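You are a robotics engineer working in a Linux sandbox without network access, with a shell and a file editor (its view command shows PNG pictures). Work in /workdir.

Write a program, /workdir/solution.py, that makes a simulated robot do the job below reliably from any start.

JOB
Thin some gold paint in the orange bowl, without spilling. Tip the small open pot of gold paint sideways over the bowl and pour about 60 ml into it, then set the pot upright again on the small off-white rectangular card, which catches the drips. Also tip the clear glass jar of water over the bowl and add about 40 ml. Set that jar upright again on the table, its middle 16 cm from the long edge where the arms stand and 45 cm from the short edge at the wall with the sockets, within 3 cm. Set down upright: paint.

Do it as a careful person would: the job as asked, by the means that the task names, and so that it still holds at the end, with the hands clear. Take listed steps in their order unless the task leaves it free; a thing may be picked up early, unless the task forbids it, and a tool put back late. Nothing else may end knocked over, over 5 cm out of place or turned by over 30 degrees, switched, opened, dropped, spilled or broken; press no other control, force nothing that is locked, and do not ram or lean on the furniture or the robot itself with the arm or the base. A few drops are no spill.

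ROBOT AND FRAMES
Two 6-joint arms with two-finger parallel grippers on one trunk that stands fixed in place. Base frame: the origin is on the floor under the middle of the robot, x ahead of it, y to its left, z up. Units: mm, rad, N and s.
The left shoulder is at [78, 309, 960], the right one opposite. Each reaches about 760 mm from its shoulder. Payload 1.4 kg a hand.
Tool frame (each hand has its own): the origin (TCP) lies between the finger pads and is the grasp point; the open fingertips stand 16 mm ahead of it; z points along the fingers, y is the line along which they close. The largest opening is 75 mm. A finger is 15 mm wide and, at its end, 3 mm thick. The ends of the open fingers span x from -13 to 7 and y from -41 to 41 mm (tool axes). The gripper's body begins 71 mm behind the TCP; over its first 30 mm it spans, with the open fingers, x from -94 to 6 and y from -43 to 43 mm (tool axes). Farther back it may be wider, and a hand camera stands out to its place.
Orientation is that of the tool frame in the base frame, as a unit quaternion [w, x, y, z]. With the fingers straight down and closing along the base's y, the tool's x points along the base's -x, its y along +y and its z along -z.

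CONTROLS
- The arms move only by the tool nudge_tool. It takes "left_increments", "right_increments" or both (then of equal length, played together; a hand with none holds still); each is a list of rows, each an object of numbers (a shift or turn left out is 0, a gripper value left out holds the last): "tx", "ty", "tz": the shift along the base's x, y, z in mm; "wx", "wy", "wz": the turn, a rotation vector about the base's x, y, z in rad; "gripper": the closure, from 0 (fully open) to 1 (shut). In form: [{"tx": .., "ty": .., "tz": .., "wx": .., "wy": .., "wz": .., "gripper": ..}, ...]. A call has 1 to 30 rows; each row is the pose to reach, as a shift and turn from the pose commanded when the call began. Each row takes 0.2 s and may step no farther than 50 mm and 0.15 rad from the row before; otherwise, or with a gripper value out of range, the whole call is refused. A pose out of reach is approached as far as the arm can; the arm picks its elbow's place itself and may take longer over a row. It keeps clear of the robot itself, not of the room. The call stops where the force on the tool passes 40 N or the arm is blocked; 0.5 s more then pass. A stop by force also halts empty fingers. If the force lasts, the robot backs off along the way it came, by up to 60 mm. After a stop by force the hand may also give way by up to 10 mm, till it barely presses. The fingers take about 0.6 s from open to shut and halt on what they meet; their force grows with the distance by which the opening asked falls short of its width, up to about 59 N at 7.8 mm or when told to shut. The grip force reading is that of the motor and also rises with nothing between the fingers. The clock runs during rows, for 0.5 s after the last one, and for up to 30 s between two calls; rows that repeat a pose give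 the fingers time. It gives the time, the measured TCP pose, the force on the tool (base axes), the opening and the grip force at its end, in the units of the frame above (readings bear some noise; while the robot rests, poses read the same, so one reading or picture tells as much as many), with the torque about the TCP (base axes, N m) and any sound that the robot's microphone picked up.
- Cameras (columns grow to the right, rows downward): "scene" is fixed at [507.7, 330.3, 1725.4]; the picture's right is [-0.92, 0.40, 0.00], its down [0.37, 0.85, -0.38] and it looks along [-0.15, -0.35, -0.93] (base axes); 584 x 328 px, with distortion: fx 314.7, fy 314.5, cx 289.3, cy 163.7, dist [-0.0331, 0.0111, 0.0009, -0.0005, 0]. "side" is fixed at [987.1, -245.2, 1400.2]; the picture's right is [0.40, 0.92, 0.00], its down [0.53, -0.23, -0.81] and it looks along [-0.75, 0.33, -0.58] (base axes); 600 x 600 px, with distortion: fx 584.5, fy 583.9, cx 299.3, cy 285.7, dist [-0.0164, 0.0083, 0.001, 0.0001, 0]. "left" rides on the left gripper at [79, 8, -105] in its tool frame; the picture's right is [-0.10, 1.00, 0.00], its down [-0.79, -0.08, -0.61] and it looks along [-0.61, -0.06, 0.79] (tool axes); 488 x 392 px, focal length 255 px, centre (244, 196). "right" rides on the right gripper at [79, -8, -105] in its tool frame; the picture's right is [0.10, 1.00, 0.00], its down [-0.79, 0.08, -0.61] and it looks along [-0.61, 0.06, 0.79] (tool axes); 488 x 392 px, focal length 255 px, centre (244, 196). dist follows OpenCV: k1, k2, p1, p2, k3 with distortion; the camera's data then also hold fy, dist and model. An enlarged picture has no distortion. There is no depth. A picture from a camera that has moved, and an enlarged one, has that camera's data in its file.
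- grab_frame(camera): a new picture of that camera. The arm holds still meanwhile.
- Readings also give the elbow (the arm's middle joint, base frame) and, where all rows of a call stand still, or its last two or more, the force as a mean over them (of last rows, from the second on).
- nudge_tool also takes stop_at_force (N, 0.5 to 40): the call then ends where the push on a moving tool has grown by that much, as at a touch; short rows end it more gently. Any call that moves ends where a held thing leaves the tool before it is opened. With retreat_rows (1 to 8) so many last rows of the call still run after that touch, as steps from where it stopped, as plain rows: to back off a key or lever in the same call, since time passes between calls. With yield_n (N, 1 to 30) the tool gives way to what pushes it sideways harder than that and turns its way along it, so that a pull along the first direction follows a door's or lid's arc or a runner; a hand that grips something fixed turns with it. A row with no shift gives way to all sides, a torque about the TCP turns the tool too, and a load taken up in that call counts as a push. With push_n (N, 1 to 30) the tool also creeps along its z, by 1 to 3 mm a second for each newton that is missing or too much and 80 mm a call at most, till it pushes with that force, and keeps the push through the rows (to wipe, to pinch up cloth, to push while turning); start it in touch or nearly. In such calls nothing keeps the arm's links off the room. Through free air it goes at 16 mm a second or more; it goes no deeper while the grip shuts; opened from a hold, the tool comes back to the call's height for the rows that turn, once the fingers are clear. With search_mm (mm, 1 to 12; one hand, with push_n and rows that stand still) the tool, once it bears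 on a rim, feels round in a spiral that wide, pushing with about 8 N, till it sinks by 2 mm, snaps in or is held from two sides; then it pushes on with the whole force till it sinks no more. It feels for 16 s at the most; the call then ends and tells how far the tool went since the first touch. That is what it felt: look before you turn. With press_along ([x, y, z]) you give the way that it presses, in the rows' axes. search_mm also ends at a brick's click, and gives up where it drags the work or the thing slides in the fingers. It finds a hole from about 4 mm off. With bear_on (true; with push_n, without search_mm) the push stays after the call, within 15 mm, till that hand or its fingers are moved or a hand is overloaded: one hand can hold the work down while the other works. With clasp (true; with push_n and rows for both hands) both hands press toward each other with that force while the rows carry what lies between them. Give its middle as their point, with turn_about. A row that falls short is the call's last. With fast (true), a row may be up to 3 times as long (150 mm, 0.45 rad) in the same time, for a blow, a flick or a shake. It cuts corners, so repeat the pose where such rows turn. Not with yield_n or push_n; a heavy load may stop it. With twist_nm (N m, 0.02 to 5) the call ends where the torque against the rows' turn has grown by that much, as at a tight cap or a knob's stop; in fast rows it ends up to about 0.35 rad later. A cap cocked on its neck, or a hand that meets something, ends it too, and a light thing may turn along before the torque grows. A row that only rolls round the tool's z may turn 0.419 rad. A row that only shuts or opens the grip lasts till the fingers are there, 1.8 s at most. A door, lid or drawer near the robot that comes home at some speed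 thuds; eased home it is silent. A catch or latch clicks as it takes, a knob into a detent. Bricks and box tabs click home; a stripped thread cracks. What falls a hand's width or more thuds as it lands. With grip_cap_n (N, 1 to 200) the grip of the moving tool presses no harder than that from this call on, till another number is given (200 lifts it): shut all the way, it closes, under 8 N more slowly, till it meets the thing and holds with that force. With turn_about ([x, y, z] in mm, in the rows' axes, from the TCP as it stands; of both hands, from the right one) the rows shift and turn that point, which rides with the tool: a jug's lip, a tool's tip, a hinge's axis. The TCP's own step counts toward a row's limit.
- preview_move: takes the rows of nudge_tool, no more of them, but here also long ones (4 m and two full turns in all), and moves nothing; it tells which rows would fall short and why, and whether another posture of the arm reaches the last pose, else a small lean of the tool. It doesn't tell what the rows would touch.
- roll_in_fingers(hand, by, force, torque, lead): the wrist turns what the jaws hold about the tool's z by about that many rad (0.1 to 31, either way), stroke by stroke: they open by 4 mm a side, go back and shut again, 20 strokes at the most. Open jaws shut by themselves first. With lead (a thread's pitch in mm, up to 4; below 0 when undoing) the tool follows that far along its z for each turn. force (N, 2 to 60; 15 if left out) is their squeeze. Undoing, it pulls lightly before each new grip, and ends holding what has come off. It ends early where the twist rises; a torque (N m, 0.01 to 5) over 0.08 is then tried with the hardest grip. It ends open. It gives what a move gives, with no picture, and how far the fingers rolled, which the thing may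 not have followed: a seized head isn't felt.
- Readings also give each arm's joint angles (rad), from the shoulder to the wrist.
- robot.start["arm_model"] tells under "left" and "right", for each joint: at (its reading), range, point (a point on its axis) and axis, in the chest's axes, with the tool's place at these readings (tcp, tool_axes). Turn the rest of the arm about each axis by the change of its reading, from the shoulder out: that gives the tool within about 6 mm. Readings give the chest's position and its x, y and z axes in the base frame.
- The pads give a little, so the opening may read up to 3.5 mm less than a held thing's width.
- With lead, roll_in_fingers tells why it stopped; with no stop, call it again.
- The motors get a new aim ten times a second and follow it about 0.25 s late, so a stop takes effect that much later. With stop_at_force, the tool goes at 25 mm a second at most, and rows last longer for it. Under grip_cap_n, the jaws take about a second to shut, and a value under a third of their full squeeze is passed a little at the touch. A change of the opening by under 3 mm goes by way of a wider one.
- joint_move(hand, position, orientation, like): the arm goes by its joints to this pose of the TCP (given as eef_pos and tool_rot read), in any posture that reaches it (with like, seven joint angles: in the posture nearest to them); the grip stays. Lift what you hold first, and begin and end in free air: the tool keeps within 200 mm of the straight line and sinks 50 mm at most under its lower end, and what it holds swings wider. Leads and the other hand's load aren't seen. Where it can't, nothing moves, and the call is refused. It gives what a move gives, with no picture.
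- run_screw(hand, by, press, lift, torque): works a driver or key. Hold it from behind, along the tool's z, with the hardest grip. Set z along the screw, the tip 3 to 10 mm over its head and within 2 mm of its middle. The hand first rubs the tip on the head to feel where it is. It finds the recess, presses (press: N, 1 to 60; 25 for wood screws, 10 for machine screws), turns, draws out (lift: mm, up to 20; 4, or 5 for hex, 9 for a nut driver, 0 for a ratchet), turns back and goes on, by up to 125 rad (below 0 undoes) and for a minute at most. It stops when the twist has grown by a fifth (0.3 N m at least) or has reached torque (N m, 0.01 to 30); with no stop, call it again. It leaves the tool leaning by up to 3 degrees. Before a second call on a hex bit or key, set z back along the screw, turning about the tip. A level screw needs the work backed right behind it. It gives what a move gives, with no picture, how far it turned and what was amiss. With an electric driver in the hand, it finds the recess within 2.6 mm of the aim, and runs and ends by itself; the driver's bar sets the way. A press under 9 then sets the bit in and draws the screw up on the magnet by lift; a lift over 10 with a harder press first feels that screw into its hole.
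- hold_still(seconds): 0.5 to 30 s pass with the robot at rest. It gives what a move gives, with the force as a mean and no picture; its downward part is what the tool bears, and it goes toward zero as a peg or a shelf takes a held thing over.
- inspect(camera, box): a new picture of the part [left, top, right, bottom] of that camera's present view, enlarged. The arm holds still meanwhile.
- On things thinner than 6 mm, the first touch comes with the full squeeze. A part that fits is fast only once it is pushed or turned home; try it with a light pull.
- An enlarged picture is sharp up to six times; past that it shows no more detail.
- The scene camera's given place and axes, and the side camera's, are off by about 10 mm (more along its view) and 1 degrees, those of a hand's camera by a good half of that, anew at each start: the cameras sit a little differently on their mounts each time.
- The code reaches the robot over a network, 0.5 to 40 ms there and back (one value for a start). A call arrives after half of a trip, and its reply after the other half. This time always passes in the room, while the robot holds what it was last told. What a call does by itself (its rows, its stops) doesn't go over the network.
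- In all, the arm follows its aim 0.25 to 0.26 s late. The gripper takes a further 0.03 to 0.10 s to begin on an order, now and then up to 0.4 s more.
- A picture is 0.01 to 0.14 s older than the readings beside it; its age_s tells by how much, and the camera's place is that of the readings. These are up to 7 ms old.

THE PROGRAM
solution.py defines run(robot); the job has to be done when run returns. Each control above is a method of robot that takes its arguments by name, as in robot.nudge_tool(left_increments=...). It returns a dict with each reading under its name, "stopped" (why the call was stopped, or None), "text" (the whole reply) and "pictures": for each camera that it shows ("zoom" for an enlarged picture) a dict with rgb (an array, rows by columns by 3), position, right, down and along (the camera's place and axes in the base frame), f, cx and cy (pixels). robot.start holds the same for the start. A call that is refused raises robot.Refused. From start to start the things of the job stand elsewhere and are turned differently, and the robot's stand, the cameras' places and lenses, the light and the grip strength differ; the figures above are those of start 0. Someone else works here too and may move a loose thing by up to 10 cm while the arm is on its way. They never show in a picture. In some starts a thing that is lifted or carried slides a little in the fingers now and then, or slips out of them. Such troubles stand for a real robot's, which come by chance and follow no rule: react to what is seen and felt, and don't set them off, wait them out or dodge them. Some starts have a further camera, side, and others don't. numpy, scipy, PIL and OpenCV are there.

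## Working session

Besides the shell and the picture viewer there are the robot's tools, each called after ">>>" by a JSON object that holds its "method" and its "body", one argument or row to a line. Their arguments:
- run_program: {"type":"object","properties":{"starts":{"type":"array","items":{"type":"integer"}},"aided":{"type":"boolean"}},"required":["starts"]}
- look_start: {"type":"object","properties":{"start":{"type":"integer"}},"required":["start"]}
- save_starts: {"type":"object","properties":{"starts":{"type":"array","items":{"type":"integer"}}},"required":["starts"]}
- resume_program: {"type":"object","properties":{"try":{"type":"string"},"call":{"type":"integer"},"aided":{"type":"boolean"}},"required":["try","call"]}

Start 0 reads:
time_s: 0.0
left_eef_pos: [280.8, 436.1, 1011.8]
left_tool_rot: [0.0, -0.002, 1.0, 0.004]
left_force: [-0.1, 0.0, 0.2]
left_ft_torque: [-0.03, -0.02, 0.01]
left_finger_gap: 75.0
left_grasp_force: 0.0
left_joint angles: [-0.471, 0.099, 0.0, 1.593, 1.443, 1.58, -0.466]
left_elbow: [102.1, 321.8, 1222.5]
right_eef_pos: [285.4, -172.2, 1011.6]
right_tool_rot: [0.003, 0.002, 1.0, 0.005]
right_force: [0.6, 0.1, 0.2]
right_ft_torque: [0.04, -0.03, -0.01]
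right_finger_gap: 75.1
right_grasp_force: 0.0
right_joint angles: [0.44, 0.096, 0.0, 1.599, 1.438, 1.564, 0.442]
right_elbow: [102.7, -280.7, 1224.1]
chest position: [0.1, -0.2, 960.0]
chest axes: [[1.0, -0.0002, 0.0], [0.0002, 1.0, 0.0], [0.0, 0.0, 1.0]]
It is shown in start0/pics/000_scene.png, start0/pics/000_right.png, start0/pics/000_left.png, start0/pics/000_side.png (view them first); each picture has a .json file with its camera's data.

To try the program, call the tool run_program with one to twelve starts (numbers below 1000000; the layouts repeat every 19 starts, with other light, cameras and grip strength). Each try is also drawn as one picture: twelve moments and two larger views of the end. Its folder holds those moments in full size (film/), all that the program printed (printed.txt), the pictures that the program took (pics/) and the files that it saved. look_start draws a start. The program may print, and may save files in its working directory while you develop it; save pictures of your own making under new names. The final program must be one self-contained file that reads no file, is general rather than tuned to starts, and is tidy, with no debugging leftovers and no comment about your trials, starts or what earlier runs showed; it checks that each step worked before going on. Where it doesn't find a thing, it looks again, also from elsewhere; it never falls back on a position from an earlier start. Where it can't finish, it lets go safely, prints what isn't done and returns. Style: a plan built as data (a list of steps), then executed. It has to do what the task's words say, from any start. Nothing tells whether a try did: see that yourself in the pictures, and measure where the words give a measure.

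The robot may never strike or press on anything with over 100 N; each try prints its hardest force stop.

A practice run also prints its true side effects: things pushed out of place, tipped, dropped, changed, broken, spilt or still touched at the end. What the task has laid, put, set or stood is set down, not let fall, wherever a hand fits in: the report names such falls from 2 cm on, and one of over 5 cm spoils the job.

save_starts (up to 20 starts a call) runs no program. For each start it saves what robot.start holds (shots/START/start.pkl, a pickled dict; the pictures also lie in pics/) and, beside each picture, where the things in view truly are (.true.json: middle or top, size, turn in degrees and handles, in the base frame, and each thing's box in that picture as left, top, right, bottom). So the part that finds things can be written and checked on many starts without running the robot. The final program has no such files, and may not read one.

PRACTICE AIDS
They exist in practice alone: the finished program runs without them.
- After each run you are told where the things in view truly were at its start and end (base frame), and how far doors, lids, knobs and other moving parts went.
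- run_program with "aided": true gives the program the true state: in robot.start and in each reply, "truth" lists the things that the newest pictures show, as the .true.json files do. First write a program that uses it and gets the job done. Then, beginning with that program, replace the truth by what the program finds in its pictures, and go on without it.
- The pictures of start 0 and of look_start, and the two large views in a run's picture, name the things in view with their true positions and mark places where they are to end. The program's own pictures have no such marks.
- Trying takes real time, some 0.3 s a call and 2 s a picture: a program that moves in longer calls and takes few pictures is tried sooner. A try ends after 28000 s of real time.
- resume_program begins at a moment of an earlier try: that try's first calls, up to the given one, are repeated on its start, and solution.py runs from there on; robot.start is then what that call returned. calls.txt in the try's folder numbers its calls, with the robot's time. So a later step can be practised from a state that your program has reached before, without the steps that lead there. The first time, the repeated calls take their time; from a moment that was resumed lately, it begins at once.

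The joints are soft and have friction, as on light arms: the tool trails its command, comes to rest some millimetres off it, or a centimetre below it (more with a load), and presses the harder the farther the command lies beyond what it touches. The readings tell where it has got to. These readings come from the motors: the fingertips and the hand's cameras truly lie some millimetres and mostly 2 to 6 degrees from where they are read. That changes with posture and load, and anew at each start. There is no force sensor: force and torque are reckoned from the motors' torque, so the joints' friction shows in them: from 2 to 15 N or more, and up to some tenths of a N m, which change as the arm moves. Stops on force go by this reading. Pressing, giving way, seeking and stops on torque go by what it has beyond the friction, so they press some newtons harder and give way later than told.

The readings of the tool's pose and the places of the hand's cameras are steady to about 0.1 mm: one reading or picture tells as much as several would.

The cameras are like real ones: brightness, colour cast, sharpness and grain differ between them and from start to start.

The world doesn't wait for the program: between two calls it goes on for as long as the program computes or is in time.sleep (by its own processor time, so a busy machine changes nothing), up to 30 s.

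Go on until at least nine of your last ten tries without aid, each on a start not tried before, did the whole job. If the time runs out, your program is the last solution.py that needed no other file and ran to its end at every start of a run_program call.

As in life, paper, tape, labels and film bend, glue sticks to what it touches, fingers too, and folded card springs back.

```bash
cd /workdir; ls -laR . | head -50; cat start0/pics/*.json; nproc; free -g; python3 -c "import numpy, scipy, cv2, sys; print(sys.version, numpy.__version__, scipy.__version__, cv2.__version__)"
```

```text
.:
total 16
drwxr-xr-x  4 agent agent 4096 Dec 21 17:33 .
drwxr-xr-x 22 root  root  4096 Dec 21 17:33 ..
drwxr-xr-x  2 agent agent 4096 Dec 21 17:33 pics
drwxr-xr-x  3 agent agent 4096 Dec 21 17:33 start0

./pics:
total 8
drwxr-xr-x 2 agent agent 4096 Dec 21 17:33 .
drwxr-xr-x 4 agent agent 4096 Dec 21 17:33 ..

./start0:
total 12
drwxr-xr-x 3 agent agent 4096 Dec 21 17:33 .
drwxr-xr-x 4 agent agent 4096 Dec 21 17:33 ..
drwxr-xr-x 2 agent agent 4096 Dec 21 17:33 pics

./start0/pics:
total 1264
drwxr-xr-x 2 agent agent   4096 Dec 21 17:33 .
drwxr-xr-x 3 agent agent   4096 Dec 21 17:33 ..
-rw-r--r-- 1 agent agent    197 Jan  1  1970 000_left.json
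-rw-r--r-- 1 agent agent 257176 Jan  1  1970 000_left.png
-rw-r--r-- 1 agent agent    197 Jan  1  1970 000_right.json
-rw-r--r-- 1 agent agent 253861 Jan  1  1970 000_right.png
-rw-r--r-- 1 agent agent    274 Jan  1  1970 000_scene.json
-rw-r--r-- 1 agent agent 282033 Jan  1  1970 000_scene.png
-rw-r--r-- 1 agent agent    273 Jan  1  1970 000_side.json
-rw-r--r-- 1 agent agent 473946 Jan  1  1970 000_side.png
{"position": [201.5, 442.5, 1116.5], "right": [0.0932, 0.9956, 0.0095], "down": [0.7862, -0.0795, 0.6129], "along": [0.6109, -0.0497, -0.7901], "f": 255.0, "cx": 244.0, "cy": 196.0, "age_s": 0.026}{"position": [205.8, -181.3, 1115.5], "right": [-0.0951, 0.9954, 0.0095], "down": [0.7825, 0.0689, 0.6188], "along": [0.6154, 0.0663, -0.7855], "f": 255.0, "cx": 244.0, "cy": 196.0, "age_s": 0.023}{"position": [507.7, 330.3, 1725.4], "right": [-0.9182, 0.396, 0.0], "down": [0.3666, 0.8501, -0.3781], "along": [-0.1498, -0.3472, -0.9257], "f": 314.7, "cx": 289.3, "cy": 163.7, "fy": 314.5, "dist": [-0.0331, 0.0111, 0.0009, -0.0005, 0], "model": "radial", "age_s": 0.035}{"position": [987.1, -245.2, 1400.2], "right": [0.3994, 0.9168, 0.0], "down": [0.5322, -0.2319, -0.8143], "along": [-0.7465, 0.3252, -0.5805], "f": 584.5, "cx": 299.3, "cy": 285.7, "fy": 583.9, "dist": [-0.0164, 0.0083, 0.001, 0.0001, 0], "model": "radial", "age_s": 0.034}2
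               total        used        free      shared  buff/cache   available
Mem:               3           0           3           0           0           3
Swap:              0           0           0
3.13.15 (main, Aug  5 2026, 12:25:43) [GCC 15.3.0] 2.3.5 1.16.1 4.12.0
```

View /workdir/start0/pics/000_scene.png

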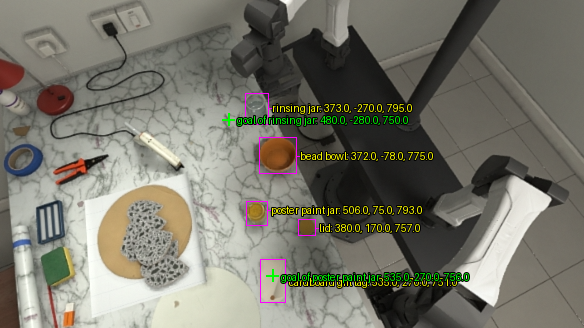

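View /workdir/start0/pics/000_right.png

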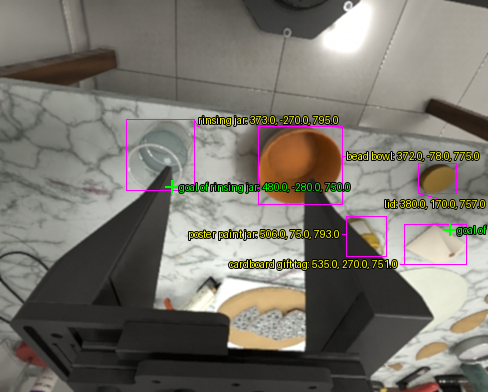

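View /workdir/start0/pics/000_left.png

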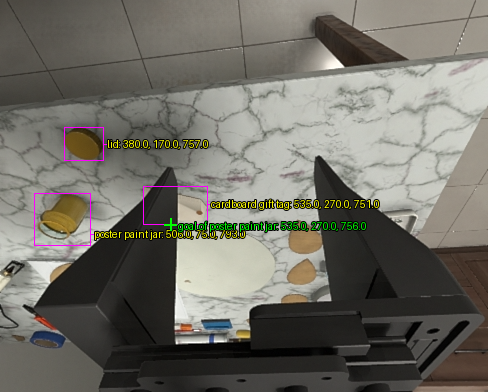

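View /workdir/start0/pics/000_side.png

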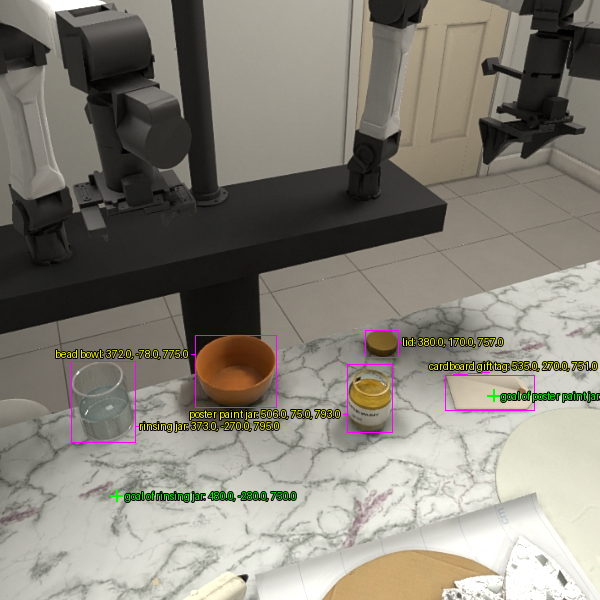

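>>> {"method": "save_starts", "body": {
  "starts": [0,1,2,3,4,5,6,7,8,9,10,11,12,13,14,15,16,17,18]
}}

```text
shots/0: start.pkl, pics/000_scene.true.json, pics/000_right.true.json, pics/000_left.true.json, pics/000_side.true.json
shots/1: start.pkl, pics/000_scene.true.json, pics/000_right.true.json, pics/000_left.true.json, pics/000_side.true.json
shots/2: start.pkl, pics/000_scene.true.json, pics/000_right.true.json, pics/000_left.true.json, pics/000_side.true.json
shots/3: start.pkl, pics/000_scene.true.json, pics/000_right.true.json, pics/000_left.true.json, pics/000_side.true.json
shots/4: start.pkl, pics/000_scene.true.json, pics/000_right.true.json, pics/000_left.true.json, pics/000_side.true.json
shots/5: start.pkl, pics/000_scene.true.json, pics/000_right.true.json, pics/000_left.true.json, pics/000_side.true.json
shots/6: start.pkl, pics/000_scene.true.json, pics/000_right.true.json, pics/000_left.true.json, pics/000_side.true.json
shots/7: start.pkl, pics/000_scene.true.json, pics/000_right.true.json, pics/000_left.true.json, pics/000_side.true.json
shots/8: start.pkl, pics/000_scene.true.json, pics/000_right.true.json, pics/000_left.true.json, pics/000_side.true.json
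shots/9: start.pkl, pics/000_scene.true.json, pics/000_right.true.json, pics/000_left.true.json, pics/000_side.true.json
shots/10: start.pkl, pics/000_scene.true.json, pics/000_right.true.json, pics/000_left.true.json, pics/000_side.true.json
shots/11: start.pkl, pics/000_scene.true.json, pics/000_right.true.json, pics/000_left.true.json, pics/000_side.true.json
shots/12: start.pkl, pics/000_scene.true.json, pics/000_right.true.json, pics/000_left.true.json, pics/000_side.true.json
shots/13: start.pkl, pics/000_scene.true.json, pics/000_right.true.json, pics/000_left.true.json, pics/000_side.true.json
shots/14: start.pkl, pics/000_scene.true.json, pics/000_right.true.json, pics/000_left.true.json, pics/000_side.true.json
shots/15: start.pkl, pics/000_scene.true.json, pics/000_right.true.json, pics/000_left.true.json, pics/000_side.true.json
shots/16: start.pkl, pics/000_scene.true.json, pics/000_right.true.json, pics/000_left.true.json, pics/000_side.true.json
shots/17: start.pkl, pics/000_scene.true.json, pics/000_right.true.json, pics/000_left.true.json, pics/000_side.true.json
shots/18: start.pkl, pics/000_scene.true.json, pics/000_right.true.json, pics/000_left.true.json, pics/000_side.true.json
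```

```bash
cd /workdir; ls -R shots/0 shots/1; cat shots/0/pics/000_scene.true.json; echo; python3 -c "
import pickle, numpy as np
s=pickle.load(open('shots/0/start.pkl','rb'))
for k,v in s.items():
    if k=='pictures':
        for c,p in v.items():
            print(c,{a:(b.shape if a=='rgb' else b) for a,b in p.items()})
    else: print(k, repr(v))
"
```

```text
shots/0:
pics
start.pkl

shots/0/pics:
000_left.json
000_left.png
000_left.true.json
000_right.json
000_right.png
000_right.true.json
000_scene.json
000_scene.png
000_scene.true.json
000_side.json
000_side.png
000_side.true.json

shots/1:
pics
start.pkl

shots/1/pics:
000_left.json
000_left.png
000_left.true.json
000_right.json
000_right.png
000_right.true.json
000_scene.json
000_scene.png
000_scene.true.json
000_side.json
000_side.png
000_side.true.json
{"time_s": 0.0, "things": [{"name": "poster paint jar", "centre": [506.0, 75.0, 793.0], "size": [60.0, 60.0, 86.0], "yaw": 27.0, "tilt": 0, "foot_top_z": [750.0, 836.0], "box": [246, 201, 267, 225]}, {"name": "bead bowl", "centre": [372.0, -78.0, 775.0], "size": [120.0, 117.0, 51.0], "yaw": 0.0, "tilt": 0, "foot_top_z": [750.0, 801.0], "box": [259, 137, 296, 173]}, {"name": "cardboard gift tag", "centre": [535.0, 270.0, 751.0], "size": [120.0, 72.0, 3.0], "yaw": -113.0, "tilt": 0, "foot_top_z": [750.0, 753.0], "box": [260, 259, 285, 302]}, {"name": "rinsing jar", "centre": [373.0, -270.0, 795.0], "size": [72.0, 71.0, 90.0], "yaw": -104.0, "tilt": 0, "foot_top_z": [750.0, 840.0], "box": [245, 93, 268, 124]}, {"name": "craft table front", "top": [445.0, 20.0, 750.0], "size": [1200.0, 230.0], "yaw": -90.0}, {"name": "lid", "centre": [380.0, 170.0, 757.0], "size": [51.0, 51.0, 15.0], "yaw": -90.0, "tilt": 0, "foot_top_z": [750.0, 765.0], "box": [298, 219, 315,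 235]}]}
stopped None
text 'time_s: 0.0\nleft_eef_pos: [280.8, 436.1, 1011.8]\nleft_tool_rot: [0.0, -0.002, 1.0, 0.004]\nleft_force: [-0.1, 0.0, 0.2]\nleft_ft_torque: [-0.03, -0.02, 0.01]\nleft_finger_gap: 75.0\nleft_grasp_force: 0.0\nleft_joint angles: [-0.471, 0.099, 0.0, 1.593, 1.443, 1.58, -0.466]\nleft_elbow: [102.1, 321.8, 1222.5]\nright_eef_pos: [285.4, -172.2, 1011.6]\nright_tool_rot: [0.003, 0.002, 1.0, 0.005]\nright_force: [0.6, 0.1, 0.2]\nright_ft_torque: [0.04, -0.03, -0.01]\nright_finger_gap: 75.1\nright_grasp_force: 0.0\nright_joint angles: [0.44, 0.096, 0.0, 1.599, 1.438, 1.564, 0.442]\nright_elbow: [102.7, -280.7, 1224.1]\nchest position: [0.1, -0.2, 960.0]\nchest axes: [[1.0, -0.0002, 0.0], [0.0002, 1.0, 0.0], [0.0, 0.0, 1.0]]'
time_s 0.0
left_eef_pos [280.8, 436.1, 1011.8]
left_tool_rot [0.0, -0.002, 1.0, 0.004]
left_force [-0.1, 0.0, 0.2]
left_ft_torque [-0.03, -0.02, 0.01]
left_finger_gap 75.0
left_grasp_force 0.0
left_joint angles [-0.471, 0.099, 0.0, 1.593, 1.443, 1.58, -0.466]
left_elbow [102.1, 321.8, 1222.5]
right_eef_pos [285.4, -172.2, 1011.6]
right_tool_rot [0.003, 0.002, 1.0, 0.005]
right_force [0.6, 0.1, 0.2]
right_ft_torque [0.04, -0.03, -0.01]
right_finger_gap 75.1
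right_grasp_force 0.0
right_joint angles [0.44, 0.096, 0.0, 1.599, 1.438, 1.564, 0.442]
right_elbow [102.7, -280.7, 1224.1]
chest position [0.1, -0.2, 960.0]
chest axes [[1.0, -0.0002, 0.0], [0.0002, 1.0, 0.0], [0.0, 0.0, 1.0]]
scene {'position': array([ 507.7,  330.3, 1725.4]), 'right': array([-0.9182,  0.396 ,  0.    ]), 'down': array([ 0.3666,  0.8501, -0.3781]), 'along': array([-0.1498, -0.3472, -0.9257]), 'f': 314.7, 'cx': 289.3, 'cy': 163.7, 'fy': 314.5, 'dist': array([-0.0331,  0.0111,  0.0009, -0.0005,  0.    ]), 'model': 'radial', 'age_s': 0.035, 'rgb': (328, 584, 3)}
right {'position': array([ 205.8, -181.3, 1115.5]), 'right': array([-0.0951,  0.9954,  0.0095]), 'down': array([0.7825, 0.0689, 0.6188]), 'along': array([ 0.6154,  0.0663, -0.7855]), 'f': 255.0, 'cx': 244.0, 'cy': 196.0, 'age_s': 0.023, 'rgb': (392, 488, 3)}
left {'position': array([ 201.5,  442.5, 1116.5]), 'right': array([0.0932, 0.9956, 0.0095]), 'down': array([ 0.7862, -0.0795,  0.6129]), 'along': array([ 0.6109, -0.0497, -0.7901]), 'f': 255.0, 'cx': 244.0, 'cy': 196.0, 'age_s': 0.026, 'rgb': (392, 488, 3)}
side {'position': array([ 987.1, -245.2, 1400.2]), 'right': array([0.3994, 0.9168, 0.    ]), 'down': array([ 0.5322, -0.2319, -0.8143]), 'along': array([-0.7465,  0.3252, -0.5805]), 'f': 584.5, 'cx': 299.3, 'cy': 285.7, 'fy': 583.9, 'dist': array([-0.0164,  0.0083,  0.001 ,  0.0001,  0.    ]), 'model': 'radial', 'age_s': 0.034, 'rgb': (600, 600, 3)}
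arm_model {'left': {'at': [-0.47072, 0.10001, 0.0, 1.59401, 1.44391, 1.57865, -0.46653], 'range': [[-2.58309, 3.01942], [-1.53589, 2.05949], [0.0, 0.0], [0.03491, 3.05433], [-1.53589, 1.53589], [0.03491, 3.10669], [-2.05949, 2.05949]], 'point': [[60.0, 300.0, -40.9], [77.8, 309.0, 0.0], [77.8, 309.0, 0.0], [101.3, 321.0, 262.7], [324.6, 434.6, 292.1], [360.0, 452.7, 218.2], [324.8, 435.1, 182.8]], 'axis': [[0.0, 0.0, -1.0], [-0.4535, 0.8912, 0.0], [0.0, 0.0, 0.0], [-0.4535, 0.8912, 0.0], [-0.4535, 0.8912, 0.0], [0.8912, 0.4535, 0.0036], [0.0004, -0.0087, 1.0]], 'slides': [False, False, False, False, False, False, False], 'tcp': [280.8, 436.0, 51.8], 'tool_axes': [[-1.0, -0.0042, 0.0004], [-0.0042, 1.0, 0.0087], [-0.0004, 0.0087, -1.0]]}, 'right': {'at': [0.43947, 0.09599, 0.0, 1.59837, 1.4385, 1.56434, 0.44209], 'range': [[-2.58309, 3.01942], [-1.53589, 2.05949], [0.0, 0.0], [0.03491, 3.05433], [-1.53589, 1.53589], [0.03491, 3.10669], [-2.05949, 2.05949]], 'point': [[60.0, -300.0, -40.9], [78.1, -291.5, 0.0], [78.1, -291.5, 0.0], [101.0, -280.7, 262.8], [327.7, -174.1, 292.1], [364.1, -157.1, 218.5], [328.5, -173.5, 182.9]], 'axis': [[0.0, 0.0, 1.0], [-0.4254, 0.905, 0.0], [0.0, 0.0, 0.0], [-0.4254, 0.905, 0.0], [-0.4254, 0.905, 0.0], [-0.905, -0.4254, -0.0088], [0.0053, 0.0095, -0.9999]], 'slides': [False, False, False, False, False, False, False], 'tcp': [285.2, -172.2, 51.6], 'tool_axes': [[-1.0, 0.0027, -0.0052], [0.0026, 1.0, 0.0095], [0.0053, 0.0095, -0.9999]]}}
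```

```bash
cd /workdir; python3 -c "
import pickle, json, numpy as np, glob
for i in range(19):
    s=pickle.load(open(f'shots/{i}/start.pkl','rb'))
    print('---',i,list(s['pictures']), s['left_eef_pos'], s['right_eef_pos'], s['chest position'], s['pictures']['scene']['position'], s['pictures']['scene']['f'],s['pictures']['scene']['rgb'].shape, s['pictures'].get('side',{}).get('position'))
    seen={}
    for f in glob.glob(f'shots/{i}/pics/*.true.json'):
        for t in json.load(open(f))['things']:
            seen[t['name']]=t
    for n in sorted(seen):
        t=seen[n]; print('   ',n,t.get('centre',t.get('top')),t['size'],t['yaw'])
"
python3 -c "
from PIL import Image
import os
ims=[Image.open(f'/workdir/shots/{i}/pics/000_scene.png') for i in range(19)]
for k in range(0,19,6):
    W=Image.new('RGB',(584*2+10,340*3))
    for j,im in enumerate(ims[k:k+6]): W.paste(im,((j%2)*590,(j//2)*340))
    W.save(f'/workdir/m_scene{k//6}.png')
"
```

```text
--- 0 ['scene', 'right', 'left', 'side'] [280.8, 436.1, 1011.8] [285.4, -172.2, 1011.6] [0.1, -0.2, 960.0] [ 507.7  330.3 1725.4] 314.7 (328, 584, 3) [ 987.1 -245.2 1400.2]
    bead bowl [372.0, -78.0, 775.0] [120.0, 117.0, 51.0] 0.0
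    cardboard gift tag [535.0, 270.0, 751.0] [120.0, 72.0, 3.0] -113.0
    craft table front [445.0, 20.0, 750.0] [1200.0, 230.0] -90.0
    lid [380.0, 170.0, 757.0] [51.0, 51.0, 15.0] -90.0
    poster paint jar [506.0, 75.0, 793.0] [60.0, 60.0, 86.0] 27.0
    rinsing jar [373.0, -270.0, 795.0] [72.0, 71.0, 90.0] -104.0
--- 1 ['scene', 'right', 'left', 'side'] [251.0, 104.2, 1011.7] [298.5, -144.3, 1010.9] [0.0, -0.1, 960.0] [ 548.   191.1 1710.5] 333.3 (328, 584, 3) [ 624.1 -399.2 1595.2]
    bead bowl [535.0, -65.0, 775.0] [120.0, 117.0, 51.0] 96.0
    cardboard gift tag [574.0, 214.0, 751.0] [120.0, 72.0, 3.0] 110.0
    craft table front [495.0, 70.0, 750.0] [1200.0, 230.0] -90.0
    lid [430.0, 220.0, 757.0] [51.0, 51.0, 15.0] -90.0
    poster paint jar [568.0, 73.0, 793.0] [60.0, 60.0, 86.0] 158.0
    rinsing jar [410.0, -217.0, 795.0] [72.0, 71.0, 90.0] 32.0
--- 2 ['scene', 'right', 'left', 'side'] [253.0, 469.2, 1009.5] [258.4, -91.3, 1011.4] [0.1, 0.1, 959.9] [ 576.8   65.  2088.4] 425.6 (328, 584, 3) [ 758.9 -390.6 1399. ]
    bead bowl [396.0, -10.0, 775.0] [120.0, 117.0, 51.0] -107.0
    cardboard gift tag [401.0, 359.0, 751.0] [120.0, 72.0, 3.0] 43.0
    craft table front [395.0, 70.0, 750.0] [1200.0, 230.0] -90.0
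    lid [330.0, 220.0, 757.0] [51.0, 51.0, 15.0] -90.0
    poster paint jar [446.0, 144.0, 793.0] [60.0, 60.0, 86.0] 173.0
    rinsing jar [309.0, -177.0, 795.0] [72.0, 71.0, 90.0] 24.0
--- 3 ['scene', 'right', 'left', 'side'] [282.0, 433.6, 1009.1] [301.6, -150.9, 1014.5] [0.2, 0.1, 960.1] [ 624.6   29.2 2117.6] 425.6 (328, 584, 3) [ 848.   778.7 1791.4]
    bead bowl [514.0, -149.0, 775.0] [120.0, 117.0, 51.0] 27.0
    cardboard gift tag [543.0, 256.0, 751.0] [120.0, 72.0, 3.0] 110.0
    craft table front [445.0, 20.0, 750.0] [1200.0, 230.0] -90.0
    lid [380.0, 170.0, 757.0] [51.0, 51.0, 15.0] -90.0
    poster paint jar [504.0, 88.0, 793.0] [60.0, 60.0, 86.0] 29.0
    rinsing jar [382.0, -245.0, 795.0] [72.0, 71.0, 90.0] -88.0
--- 4 ['scene', 'right', 'left', 'side'] [291.1, 422.0, 1010.5] [322.3, -227.3, 1011.9] [0.0, 0.0, 960.1] [ 440.8 -236.5 2108.4] 387.8 (328, 584, 3) [ 910.9   96.8 1570.4]
    bead bowl [472.0, -87.0, 775.0] [120.0, 117.0, 51.0] 14.0
    cardboard gift tag [505.0, 191.0, 751.0] [120.0, 72.0, 3.0] 114.0
    craft table front [445.0, 20.0, 750.0] [1200.0, 230.0] -90.0Traceback (most recent call last):
  File "<string>", line 11, in <module>
    t=seen[n]; print('   ',n,t.get('centre',t.get('top')),t['size'],t['yaw'])
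                                                          ~^^^^^^^^
KeyError: 'size'
```

View /workdir/m_scene0.png

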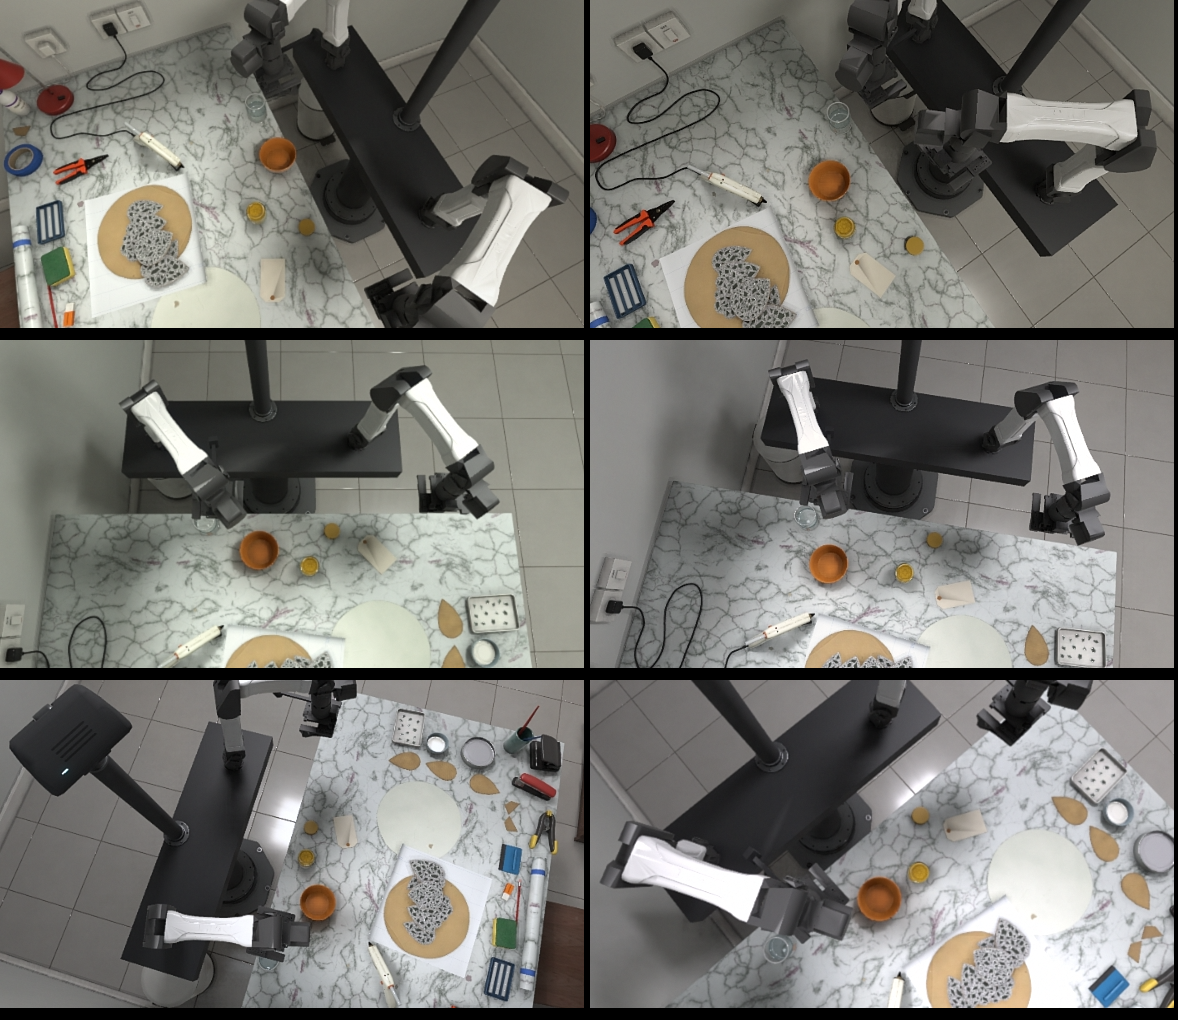

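View /workdir/m_scene1.png

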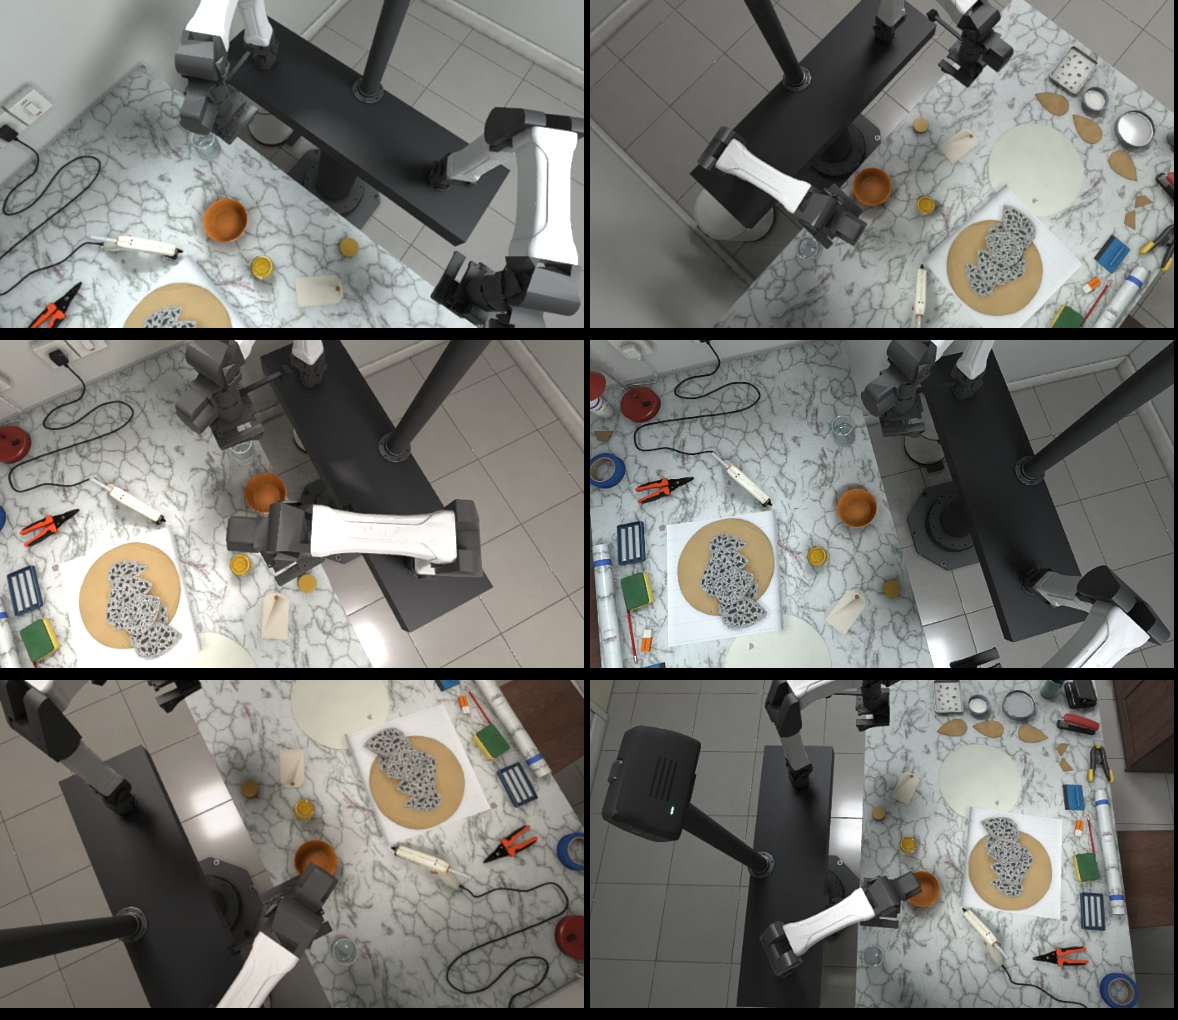

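View /workdir/m_scene2.png

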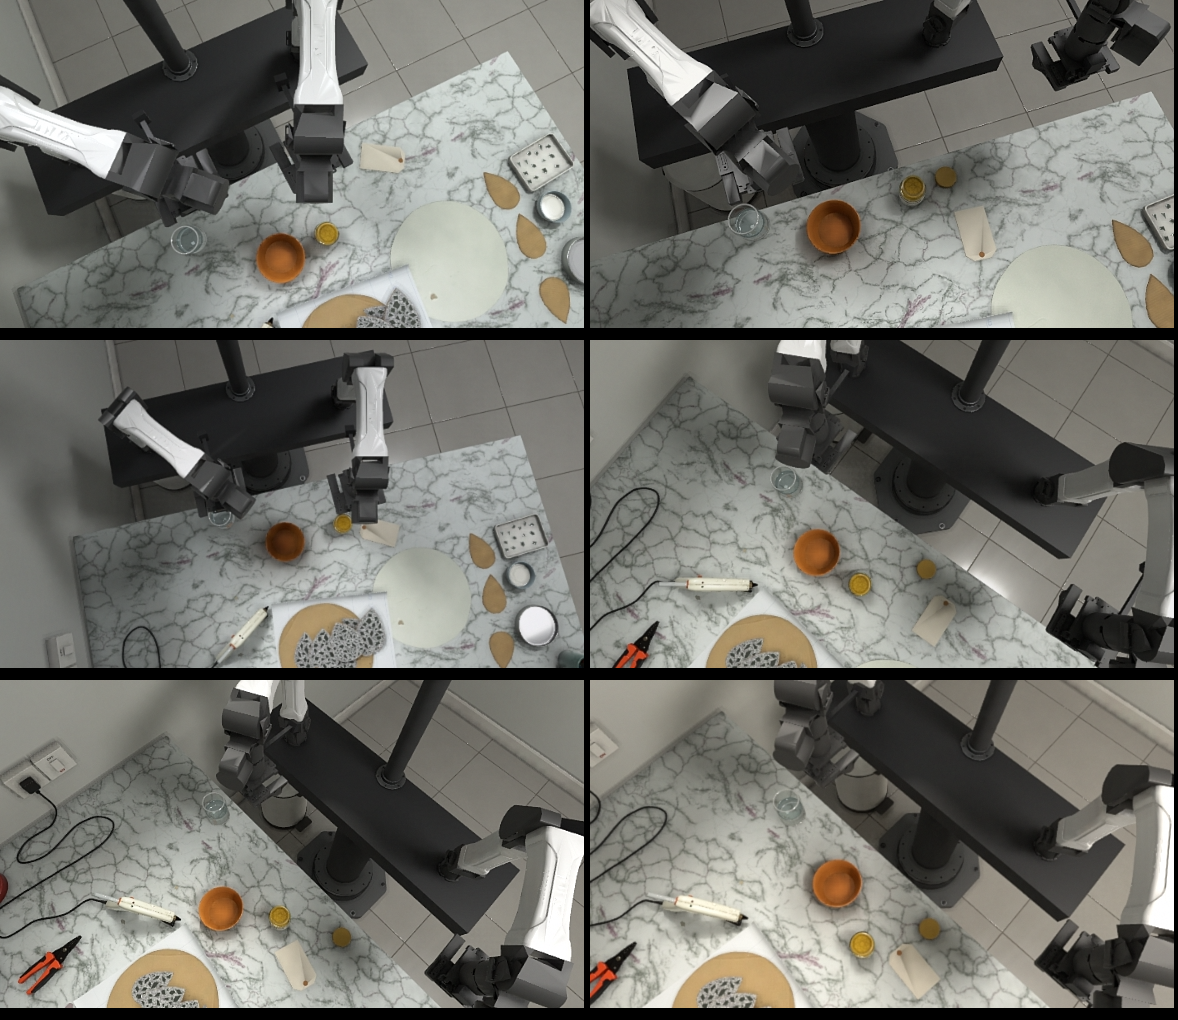

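```bash
cd /workdir; python3 -c "
import pickle, json, numpy as np, glob
for i in range(19):
    s=pickle.load(open(f'shots/{i}/start.pkl','rb'))
    seen={}
    for f in glob.glob(f'shots/{i}/pics/*.true.json'):
        for t in json.load(open(f))['things']:
            seen[t['name']]=t
    g=lambda n:[int(v) for v in seen[n].get('centre',seen[n].get('top'))[:2]] if n in seen else None
    print(i,'side' in s['pictures'],'L',[int(v) for v in s['left_eef_pos']],'R',[int(v) for v in s['right_eef_pos']],'tab',g('craft table front'),seen['craft table front']['yaw'],'bowl',g('bead bowl'),'pot',g('poster paint jar'),'jar',g('rinsing jar'),'tag',g('cardboard gift tag'),seen['cardboard gift tag']['yaw'],'lid',g('lid'))
    for n in seen:
        if n not in ('craft table front','bead bowl','poster paint jar','rinsing jar','cardboard gift tag','lid'): print('     ',seen[n])
    print('      ',[seen[n]['size'] for n in ('bead bowl','poster paint jar','rinsing jar')], seen['craft table front']['top'][2])
"
```

```text
0 True L [280, 436, 1011] R [285, -172, 1011] tab [445, 20] -90.0 bowl [372, -78] pot [506, 75] jar [373, -270] tag [535, 270] -113.0 lid [380, 170]
       [[120.0, 117.0, 51.0], [60.0, 60.0, 86.0], [72.0, 71.0, 90.0]] 750.0
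1 True L [251, 104, 1011] R [298, -144, 1010] tab [495, 70] -90.0 bowl [535, -65] pot [568, 73] jar [410, -217] tag [574, 214] 110.0 lid [430, 220]
       [[120.0, 117.0, 51.0], [60.0, 60.0, 86.0], [72.0, 71.0, 90.0]] 750.0
2 True L [253, 469, 1009] R [258, -91, 1011] tab [395, 70] -90.0 bowl [396, -10] pot [446, 144] jar [309, -177] tag [401, 359] 43.0 lid [330, 220]
       [[120.0, 117.0, 51.0], [60.0, 60.0, 86.0], [72.0, 71.0, 90.0]] 750.0
3 True L [282, 433, 1009] R [301, -150, 1014] tab [445, 20] -90.0 bowl [514, -149] pot [504, 88] jar [382, -245] tag [543, 256] 110.0 lid [380, 170]
       [[120.0, 117.0, 51.0], [60.0, 60.0, 86.0], [72.0, 71.0, 90.0]] 750.0
4 True L [291, 422, 1010] R [322, -227, 1011] tab [445, 20] -90.0 bowl [472, -87] pot [394, 49] jar [367, -307] tag [505, 191] 114.0 lid [380, 170]
      {'name': 'glue gun stand', 'centre': [693.0, -193.0, 766.0], 'moves': 'turns', 'axis': [-0.83, -0.56, 0.0], 'pivot': [700.0, -208.0, 784.0], 'now': -0.0, 'shut_open': [0.0, 135.0], 'box': [0, 262, 15, 278]}
       [[120.0, 117.0, 51.0], [60.0, 60.0, 86.0], [72.0, 71.0, 90.0]] 750.0
5 True L [277, 447, 1009] R [302, -139, 1011] tab [395, 70] -90.0 bowl [433, -28] pot [450, 100] jar [357, -315] tag [438, 299] 66.0 lid [330, 220]
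      {'name': 'glue gun stand', 'centre': [643.0, -143.0, 766.0], 'moves': 'turns', 'axis': [-0.83, -0.56, 0.0], 'pivot': [650.0, -158.0, 784.0], 'now': -0.0, 'shut_open': [0.0, 135.0]}
      {'name': 'glue gun', 'centre': [681.0, -204.0, 778.0], 'size': [147.0, 33.0, 186.0], 'yaw': 124.0, 'tilt': 57, 'foot_top_z': [665.0, 890.0]}
      {'name': 'plain cardboard petal', 'centre': [604.0, 575.0, 751.0], 'size': [74.0, 123.0, 3.0], 'yaw': -76.0, 'tilt': 0, 'foot_top_z': [750.0, 753.0], 'box': [292, 211, 325, 250]}
       [[120.0, 117.0, 51.0], [60.0, 60.0, 86.0], [72.0, 71.0, 90.0]] 750.0
6 True L [280, 435, 1009] R [289, -164, 1011] tab [395, 70] -90.0 bowl [487, -78] pot [517, 79] jar [358, -275] tag [467, 225] -46.0 lid [330, 220]
      {'name': 'glue gun switch', 'centre': [675.0, -228.0, 839.0], 'moves': 'slides', 'axis': [0.47, -0.69, 0.54], 'now': -0.0, 'shut_open': [0.0, 9.0]}
      {'name': 'glue gun stand', 'centre': [643.0, -143.0, 766.0], 'moves': 'turns', 'axis': [-0.83, -0.56, 0.0], 'pivot': [650.0, -158.0, 784.0], 'now': -0.0, 'shut_open': [0.0, 135.0], 'box': [0, 243, 7, 254]}
      {'name': 'plain cardboard petal', 'centre': [604.0, 575.0, 751.0], 'size': [74.0, 123.0, 3.0], 'yaw': -76.0, 'tilt': 0, 'foot_top_z': [750.0, 753.0], 'box': [300, 217, 315, 251]}
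      {'name': 'loaded glue stick', 'centre': [703.0, -237.0, 868.0], 'size': [11.0, 11.0, 100.0], 'yaw': 124.0, 'tilt': 57, 'foot_top_z': [837.0, 900.0]}
      {'name': 'glue gun', 'centre': [681.0, -204.0, 778.0], 'size': [147.0, 33.0, 186.0], 'yaw': 124.0, 'tilt': 57, 'foot_top_z': [665.0, 890.0]}
       [[120.0, 117.0, 51.0], [60.0, 60.0, 86.0], [72.0, 71.0, 90.0]] 750.0
7 True L [306, 300, 1011] R [315, -235, 1011] tab [395, 20] -90.0 bowl [351, -91] pot [512, -27] jar [334, -357] tag [467, 205] -101.0 lid [330, 170]
      {'name': 'glue gun stand', 'centre': [643.0, -193.0, 766.0], 'moves': 'turns', 'axis': [-0.83, -0.56, 0.0], 'pivot': [650.0, -208.0, 784.0], 'now': -0.0, 'shut_open': [0.0, 135.0], 'box': [20, 253, 44, 270]}
      {'name': 'loaded glue stick', 'centre': [703.0, -287.0, 868.0], 'size': [11.0, 11.0, 100.0], 'yaw': 124.0, 'tilt': 57, 'foot_top_z': [837.0, 900.0]}
      {'name': 'glue gun', 'centre': [681.0, -254.0, 778.0], 'size': [147.0, 33.0, 186.0], 'yaw': 124.0, 'tilt': 57, 'foot_top_z': [665.0, 890.0], 'box': [0, 258, 35, 309]}
      {'name': 'glue gun trigger', 'centre': [689.0, -267.0, 794.0], 'moves': 'turns', 'axis': [-0.83, -0.56, 0.0], 'pivot': [679.0, -251.0, 816.0], 'now': -0.0, 'shut_open': [0.0, 16.0]}
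       [[120.0, 117.0, 51.0], [60.0, 60.0, 86.0], [72.0, 71.0, 90.0]] 750.0
8 True L [304, 136, 1011] R [288, -166, 1010] tab [395, 70] -90.0 bowl [325, -58] pot [471, 97] jar [329, -213] tag [448, 259] 61.0 lid [330, 220]
      {'name': 'glue gun stand', 'centre': [643.0, -143.0, 766.0], 'moves': 'turns', 'axis': [-0.83, -0.56, 0.0], 'pivot': [650.0, -158.0, 784.0], 'now': -0.0, 'shut_open': [0.0, 135.0]}
      {'name': 'loaded glue stick', 'centre': [703.0, -237.0, 868.0], 'size': [11.0, 11.0, 100.0], 'yaw': 124.0, 'tilt': 57, 'foot_top_z': [837.0, 900.0], 'box': [47, 321, 54, 328]}
      {'name': 'glue gun', 'centre': [681.0, -204.0, 778.0], 'size': [147.0, 33.0, 186.0], 'yaw': 124.0, 'tilt': 57, 'foot_top_z': [665.0, 890.0], 'box': [69, 264, 84, 279]}
       [[120.0, 117.0, 51.0], [60.0, 60.0, 86.0], [72.0, 71.0, 90.0]] 750.0
9 True L [275, 442, 1010] R [280, -176, 1011] tab [495, 70] -90.0 bowl [469, -35] pot [614, 76] jar [450, -288] tag [573, 246] 39.0 lid [430, 220]
       [[120.0, 117.0, 51.0], [60.0, 60.0, 86.0], [72.0, 71.0, 90.0]] 750.0
10 True L [279, 437, 1009] R [302, -149, 1014] tab [445, 70] -90.0 bowl [455, -57] pot [490, 86] jar [415, -302] tag [523, 226] 65.0 lid [380, 220]
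       [[120.0, 117.0, 51.0], [60.0, 60.0, 86.0], [72.0, 71.0, 90.0]] 750.0
11 True L [272, 447, 1009] R [305, -130, 1011] tab [395, 70] -90.0 bowl [482, -56] pot [434, 92] jar [326, -276] tag [429, 326] -114.0 lid [330, 220]
      {'name': 'glue gun stand', 'centre': [643.0, -143.0, 766.0], 'moves': 'turns', 'axis': [-0.83, -0.56, 0.0], 'pivot': [650.0, -158.0, 784.0], 'now': -0.0, 'shut_open': [0.0, 135.0], 'box': [0, 260, 15, 278]}
      {'name': 'loaded glue stick', 'centre': [703.0, -237.0, 868.0], 'size': [11.0, 11.0, 100.0], 'yaw': 124.0, 'tilt': 57, 'foot_top_z': [837.0, 900.0]}
      {'name': 'glue gun', 'centre': [681.0, -204.0, 778.0], 'size': [147.0, 33.0, 186.0], 'yaw': 124.0, 'tilt': 57, 'foot_top_z': [665.0, 890.0], 'box': [0, 266, 4, 280]}
      {'name': 'plain cardboard petal', 'centre': [604.0, 575.0, 751.0], 'size': [74.0, 123.0, 3.0], 'yaw': -76.0, 'tilt': 0, 'foot_top_z': [750.0, 753.0], 'box': [298, 211, 323, 249]}
       [[120.0, 117.0, 51.0], [60.0, 60.0, 86.0], [72.0, 71.0, 90.0]] 750.0
12 True L [297, 154, 1011] R [260, -75, 1011] tab [395, 120] -90.0 bowl [499, 17] pot [497, 146] jar [359, -168] tag [388, 380] -124.0 lid [330, 270]
       [[120.0, 117.0, 51.0], [60.0, 60.0, 86.0], [72.0, 71.0, 90.0]] 750.0
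13 True L [273, 445, 1008] R [301, -144, 1011] tab [445, 70] -90.0 bowl [421, -65] pot [393, 129] jar [356, -243] tag [527, 241] 175.0 lid [380, 220]
       [[120.0, 117.0, 51.0], [60.0, 60.0, 86.0], [72.0, 71.0, 90.0]] 750.0
14 True L [325, 226, 1011] R [256, -94, 1011] tab [395, 120] -90.0 bowl [441, 29] pot [428, 214] jar [322, -144] tag [474, 327] 62.0 lid [330, 270]
       [[120.0, 117.0, 51.0], [60.0, 60.0, 86.0], [72.0, 71.0, 90.0]] 750.0
15 True L [281, 434, 1011] R [282, -178, 1011] tab [445, 20] -90.0 bowl [512, -87] pot [512, 52] jar [410, -266] tag [472, 263] 0.0 lid [380, 170]
       [[120.0, 117.0, 51.0], [60.0, 60.0, 86.0], [72.0, 71.0, 90.0]] 750.0
16 True L [281, 432, 1010] R [291, -164, 1011] tab [445, 70] -90.0 bowl [570, -58] pot [470, 69] jar [388, -305] tag [522, 189] -105.0 lid [380, 220]
       [[120.0, 117.0, 51.0], [60.0, 60.0, 86.0], [72.0, 71.0, 90.0]] 750.0
17 True L [269, 451, 1007] R [290, -161, 1011] tab [445, 70] -90.0 bowl [460, -16] pot [523, 133] jar [405, -254] tag [478, 254] 83.0 lid [380, 220]
       [[120.0, 117.0, 51.0], [60.0, 60.0, 86.0], [72.0, 71.0, 90.0]] 750.0
18 True L [247, 111, 1032] R [294, -155, 1010] tab [495, 70] -90.0 bowl [604, -28] pot [456, 44] jar [404, -247] tag [555, 307] 92.0 lid [430, 220]
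       [[120.0, 117.0, 51.0], [60.0, 60.0, 86.0], [72.0, 71.0, 90.0]] 750.0
```

```bash
cd /workdir; python3 -c "
from PIL import Image
import json
W=Image.new('RGB',(1200,1000))
k=0
for i in range(10):
    im=Image.open(f'shots/{i}/pics/000_side.png')
    T={t['name']:t for t in json.load(open(f'shots/{i}/pics/000_side.true.json'))['things']}
    for n in ('poster paint jar','rinsing jar','bead bowl'):
        if n in T and 'box' in T[n]:
            b=T[n]['box']; cx=(b[0]+b[2])/2; cy=(b[1]+b[3])/2; r=max(b[2]-b[0],b[3]-b[1])*0.62
            W.paste(im.crop((int(cx-r),int(cy-r),int(cx+r),int(cy+r))).resize((200,200),Image.LANCZOS),((k%6)*200,(k//6)*200))
        k+=1
W.save('m_obj.png')
"; for i in 1 2 3 4; do cat shots/$i/pics/000_side.json; echo; done
```

```text
{"position": [624.1, -399.2, 1595.2], "right": [0.8355, 0.5495, 0.0], "down": [0.4661, -0.7086, -0.5299], "along": [-0.2912, 0.4427, -0.8481], "f": 606.8, "cx": 299.3, "cy": 285.7, "fy": 606.2, "dist": [-0.0164, 0.0083, 0.001, 0.0001, 0], "model": "radial", "age_s": 0.064}
{"position": [758.9, -390.6, 1399.0], "right": [0.6476, 0.762, 0.0], "down": [0.4935, -0.4194, -0.762], "along": [-0.5806, 0.4934, -0.6476], "f": 568.5, "cx": 299.3, "cy": 285.7, "fy": 567.9, "dist": [-0.0164, 0.0083, 0.001, 0.0001, 0], "model": "radial", "age_s": 0.029}
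{"position": [848.0, 778.7, 1791.4], "right": [-0.8165, 0.5774, 0.0], "down": [0.4191, 0.5926, -0.6879], "along": [-0.3972, -0.5616, -0.7258], "f": 819.0, "cx": 299.3, "cy": 285.7, "fy": 818.1, "dist": [-0.0164, 0.0083, 0.001, 0.0001, 0], "model": "radial", "age_s": 0.04}
{"position": [910.9, 96.8, 1570.4], "right": [-0.2532, 0.9674, 0.0], "down": [0.7451, 0.195, -0.6378], "along": [-0.617, -0.1615, -0.7702], "f": 673.9, "cx": 299.3, "cy": 285.7, "fy": 673.1, "dist": [-0.0164, 0.0083, 0.001, 0.0001, 0], "model": "radial", "age_s": 0.031}
```

View /workdir/m_obj.png

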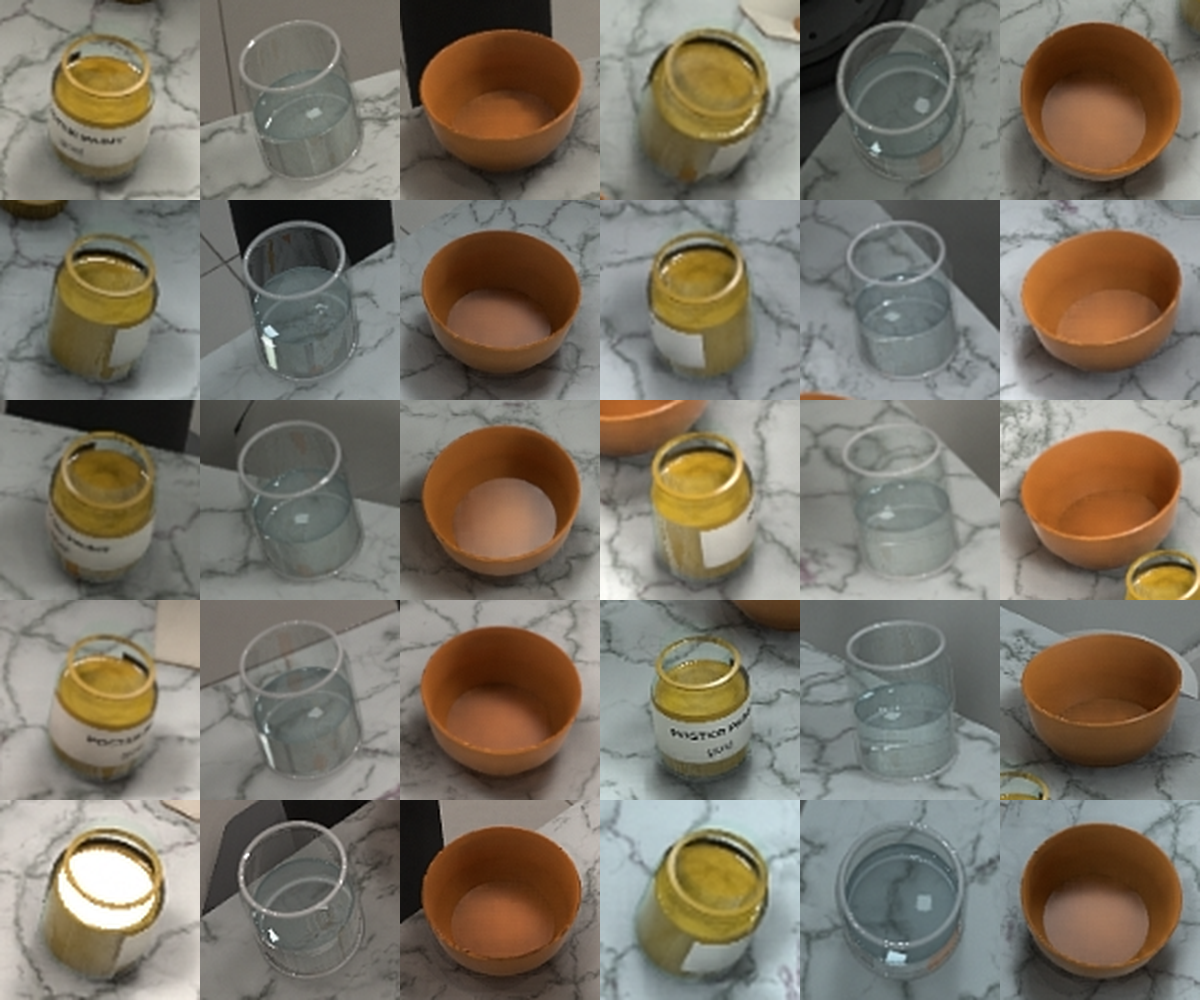

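>>> {"method": "look_start", "body": {
  "start": 12
}}

```text
time_s: 0.0
left_eef_pos: [297.9, 154.2, 1011.6]
left_tool_rot: [0.007, 0.002, 1.0, -0.002]
left_force: [-0.4, 0.2, -0.4]
left_ft_torque: [0.06, 0.0, -0.02]
left_finger_gap: 75.1
left_grasp_force: 0.0
left_joint angles: [0.48, 0.168, 0.0, 1.515, 1.445, 1.574, 0.476]
left_elbow: [116.7, 268.4, 1217.8]
right_eef_pos: [260.8, -75.6, 1011.4]
right_tool_rot: [-0.002, -0.002, 1.0, 0.003]
right_force: [0.4, -0.2, -0.2]
right_ft_torque: [0.03, 0.03, 0.01]
right_finger_gap: 75.0
right_grasp_force: 0.0
right_joint angles: [0.738, 0.239, 0.0, 1.433, 1.47, 1.564, 0.737]
right_elbow: [122.6, -245.7, 1218.4]
chest position: [0.0, 0.2, 960.2]
chest axes: [[1.0, -0.0002, 0.0], [0.0002, 1.0, 0.0], [0.0, 0.0, 1.0]]
pictures: runs/002_start12/pics/000_scene.png, runs/002_start12/pics/000_right.png, runs/002_start12/pics/000_left.png, runs/002_start12/pics/000_side.png
```

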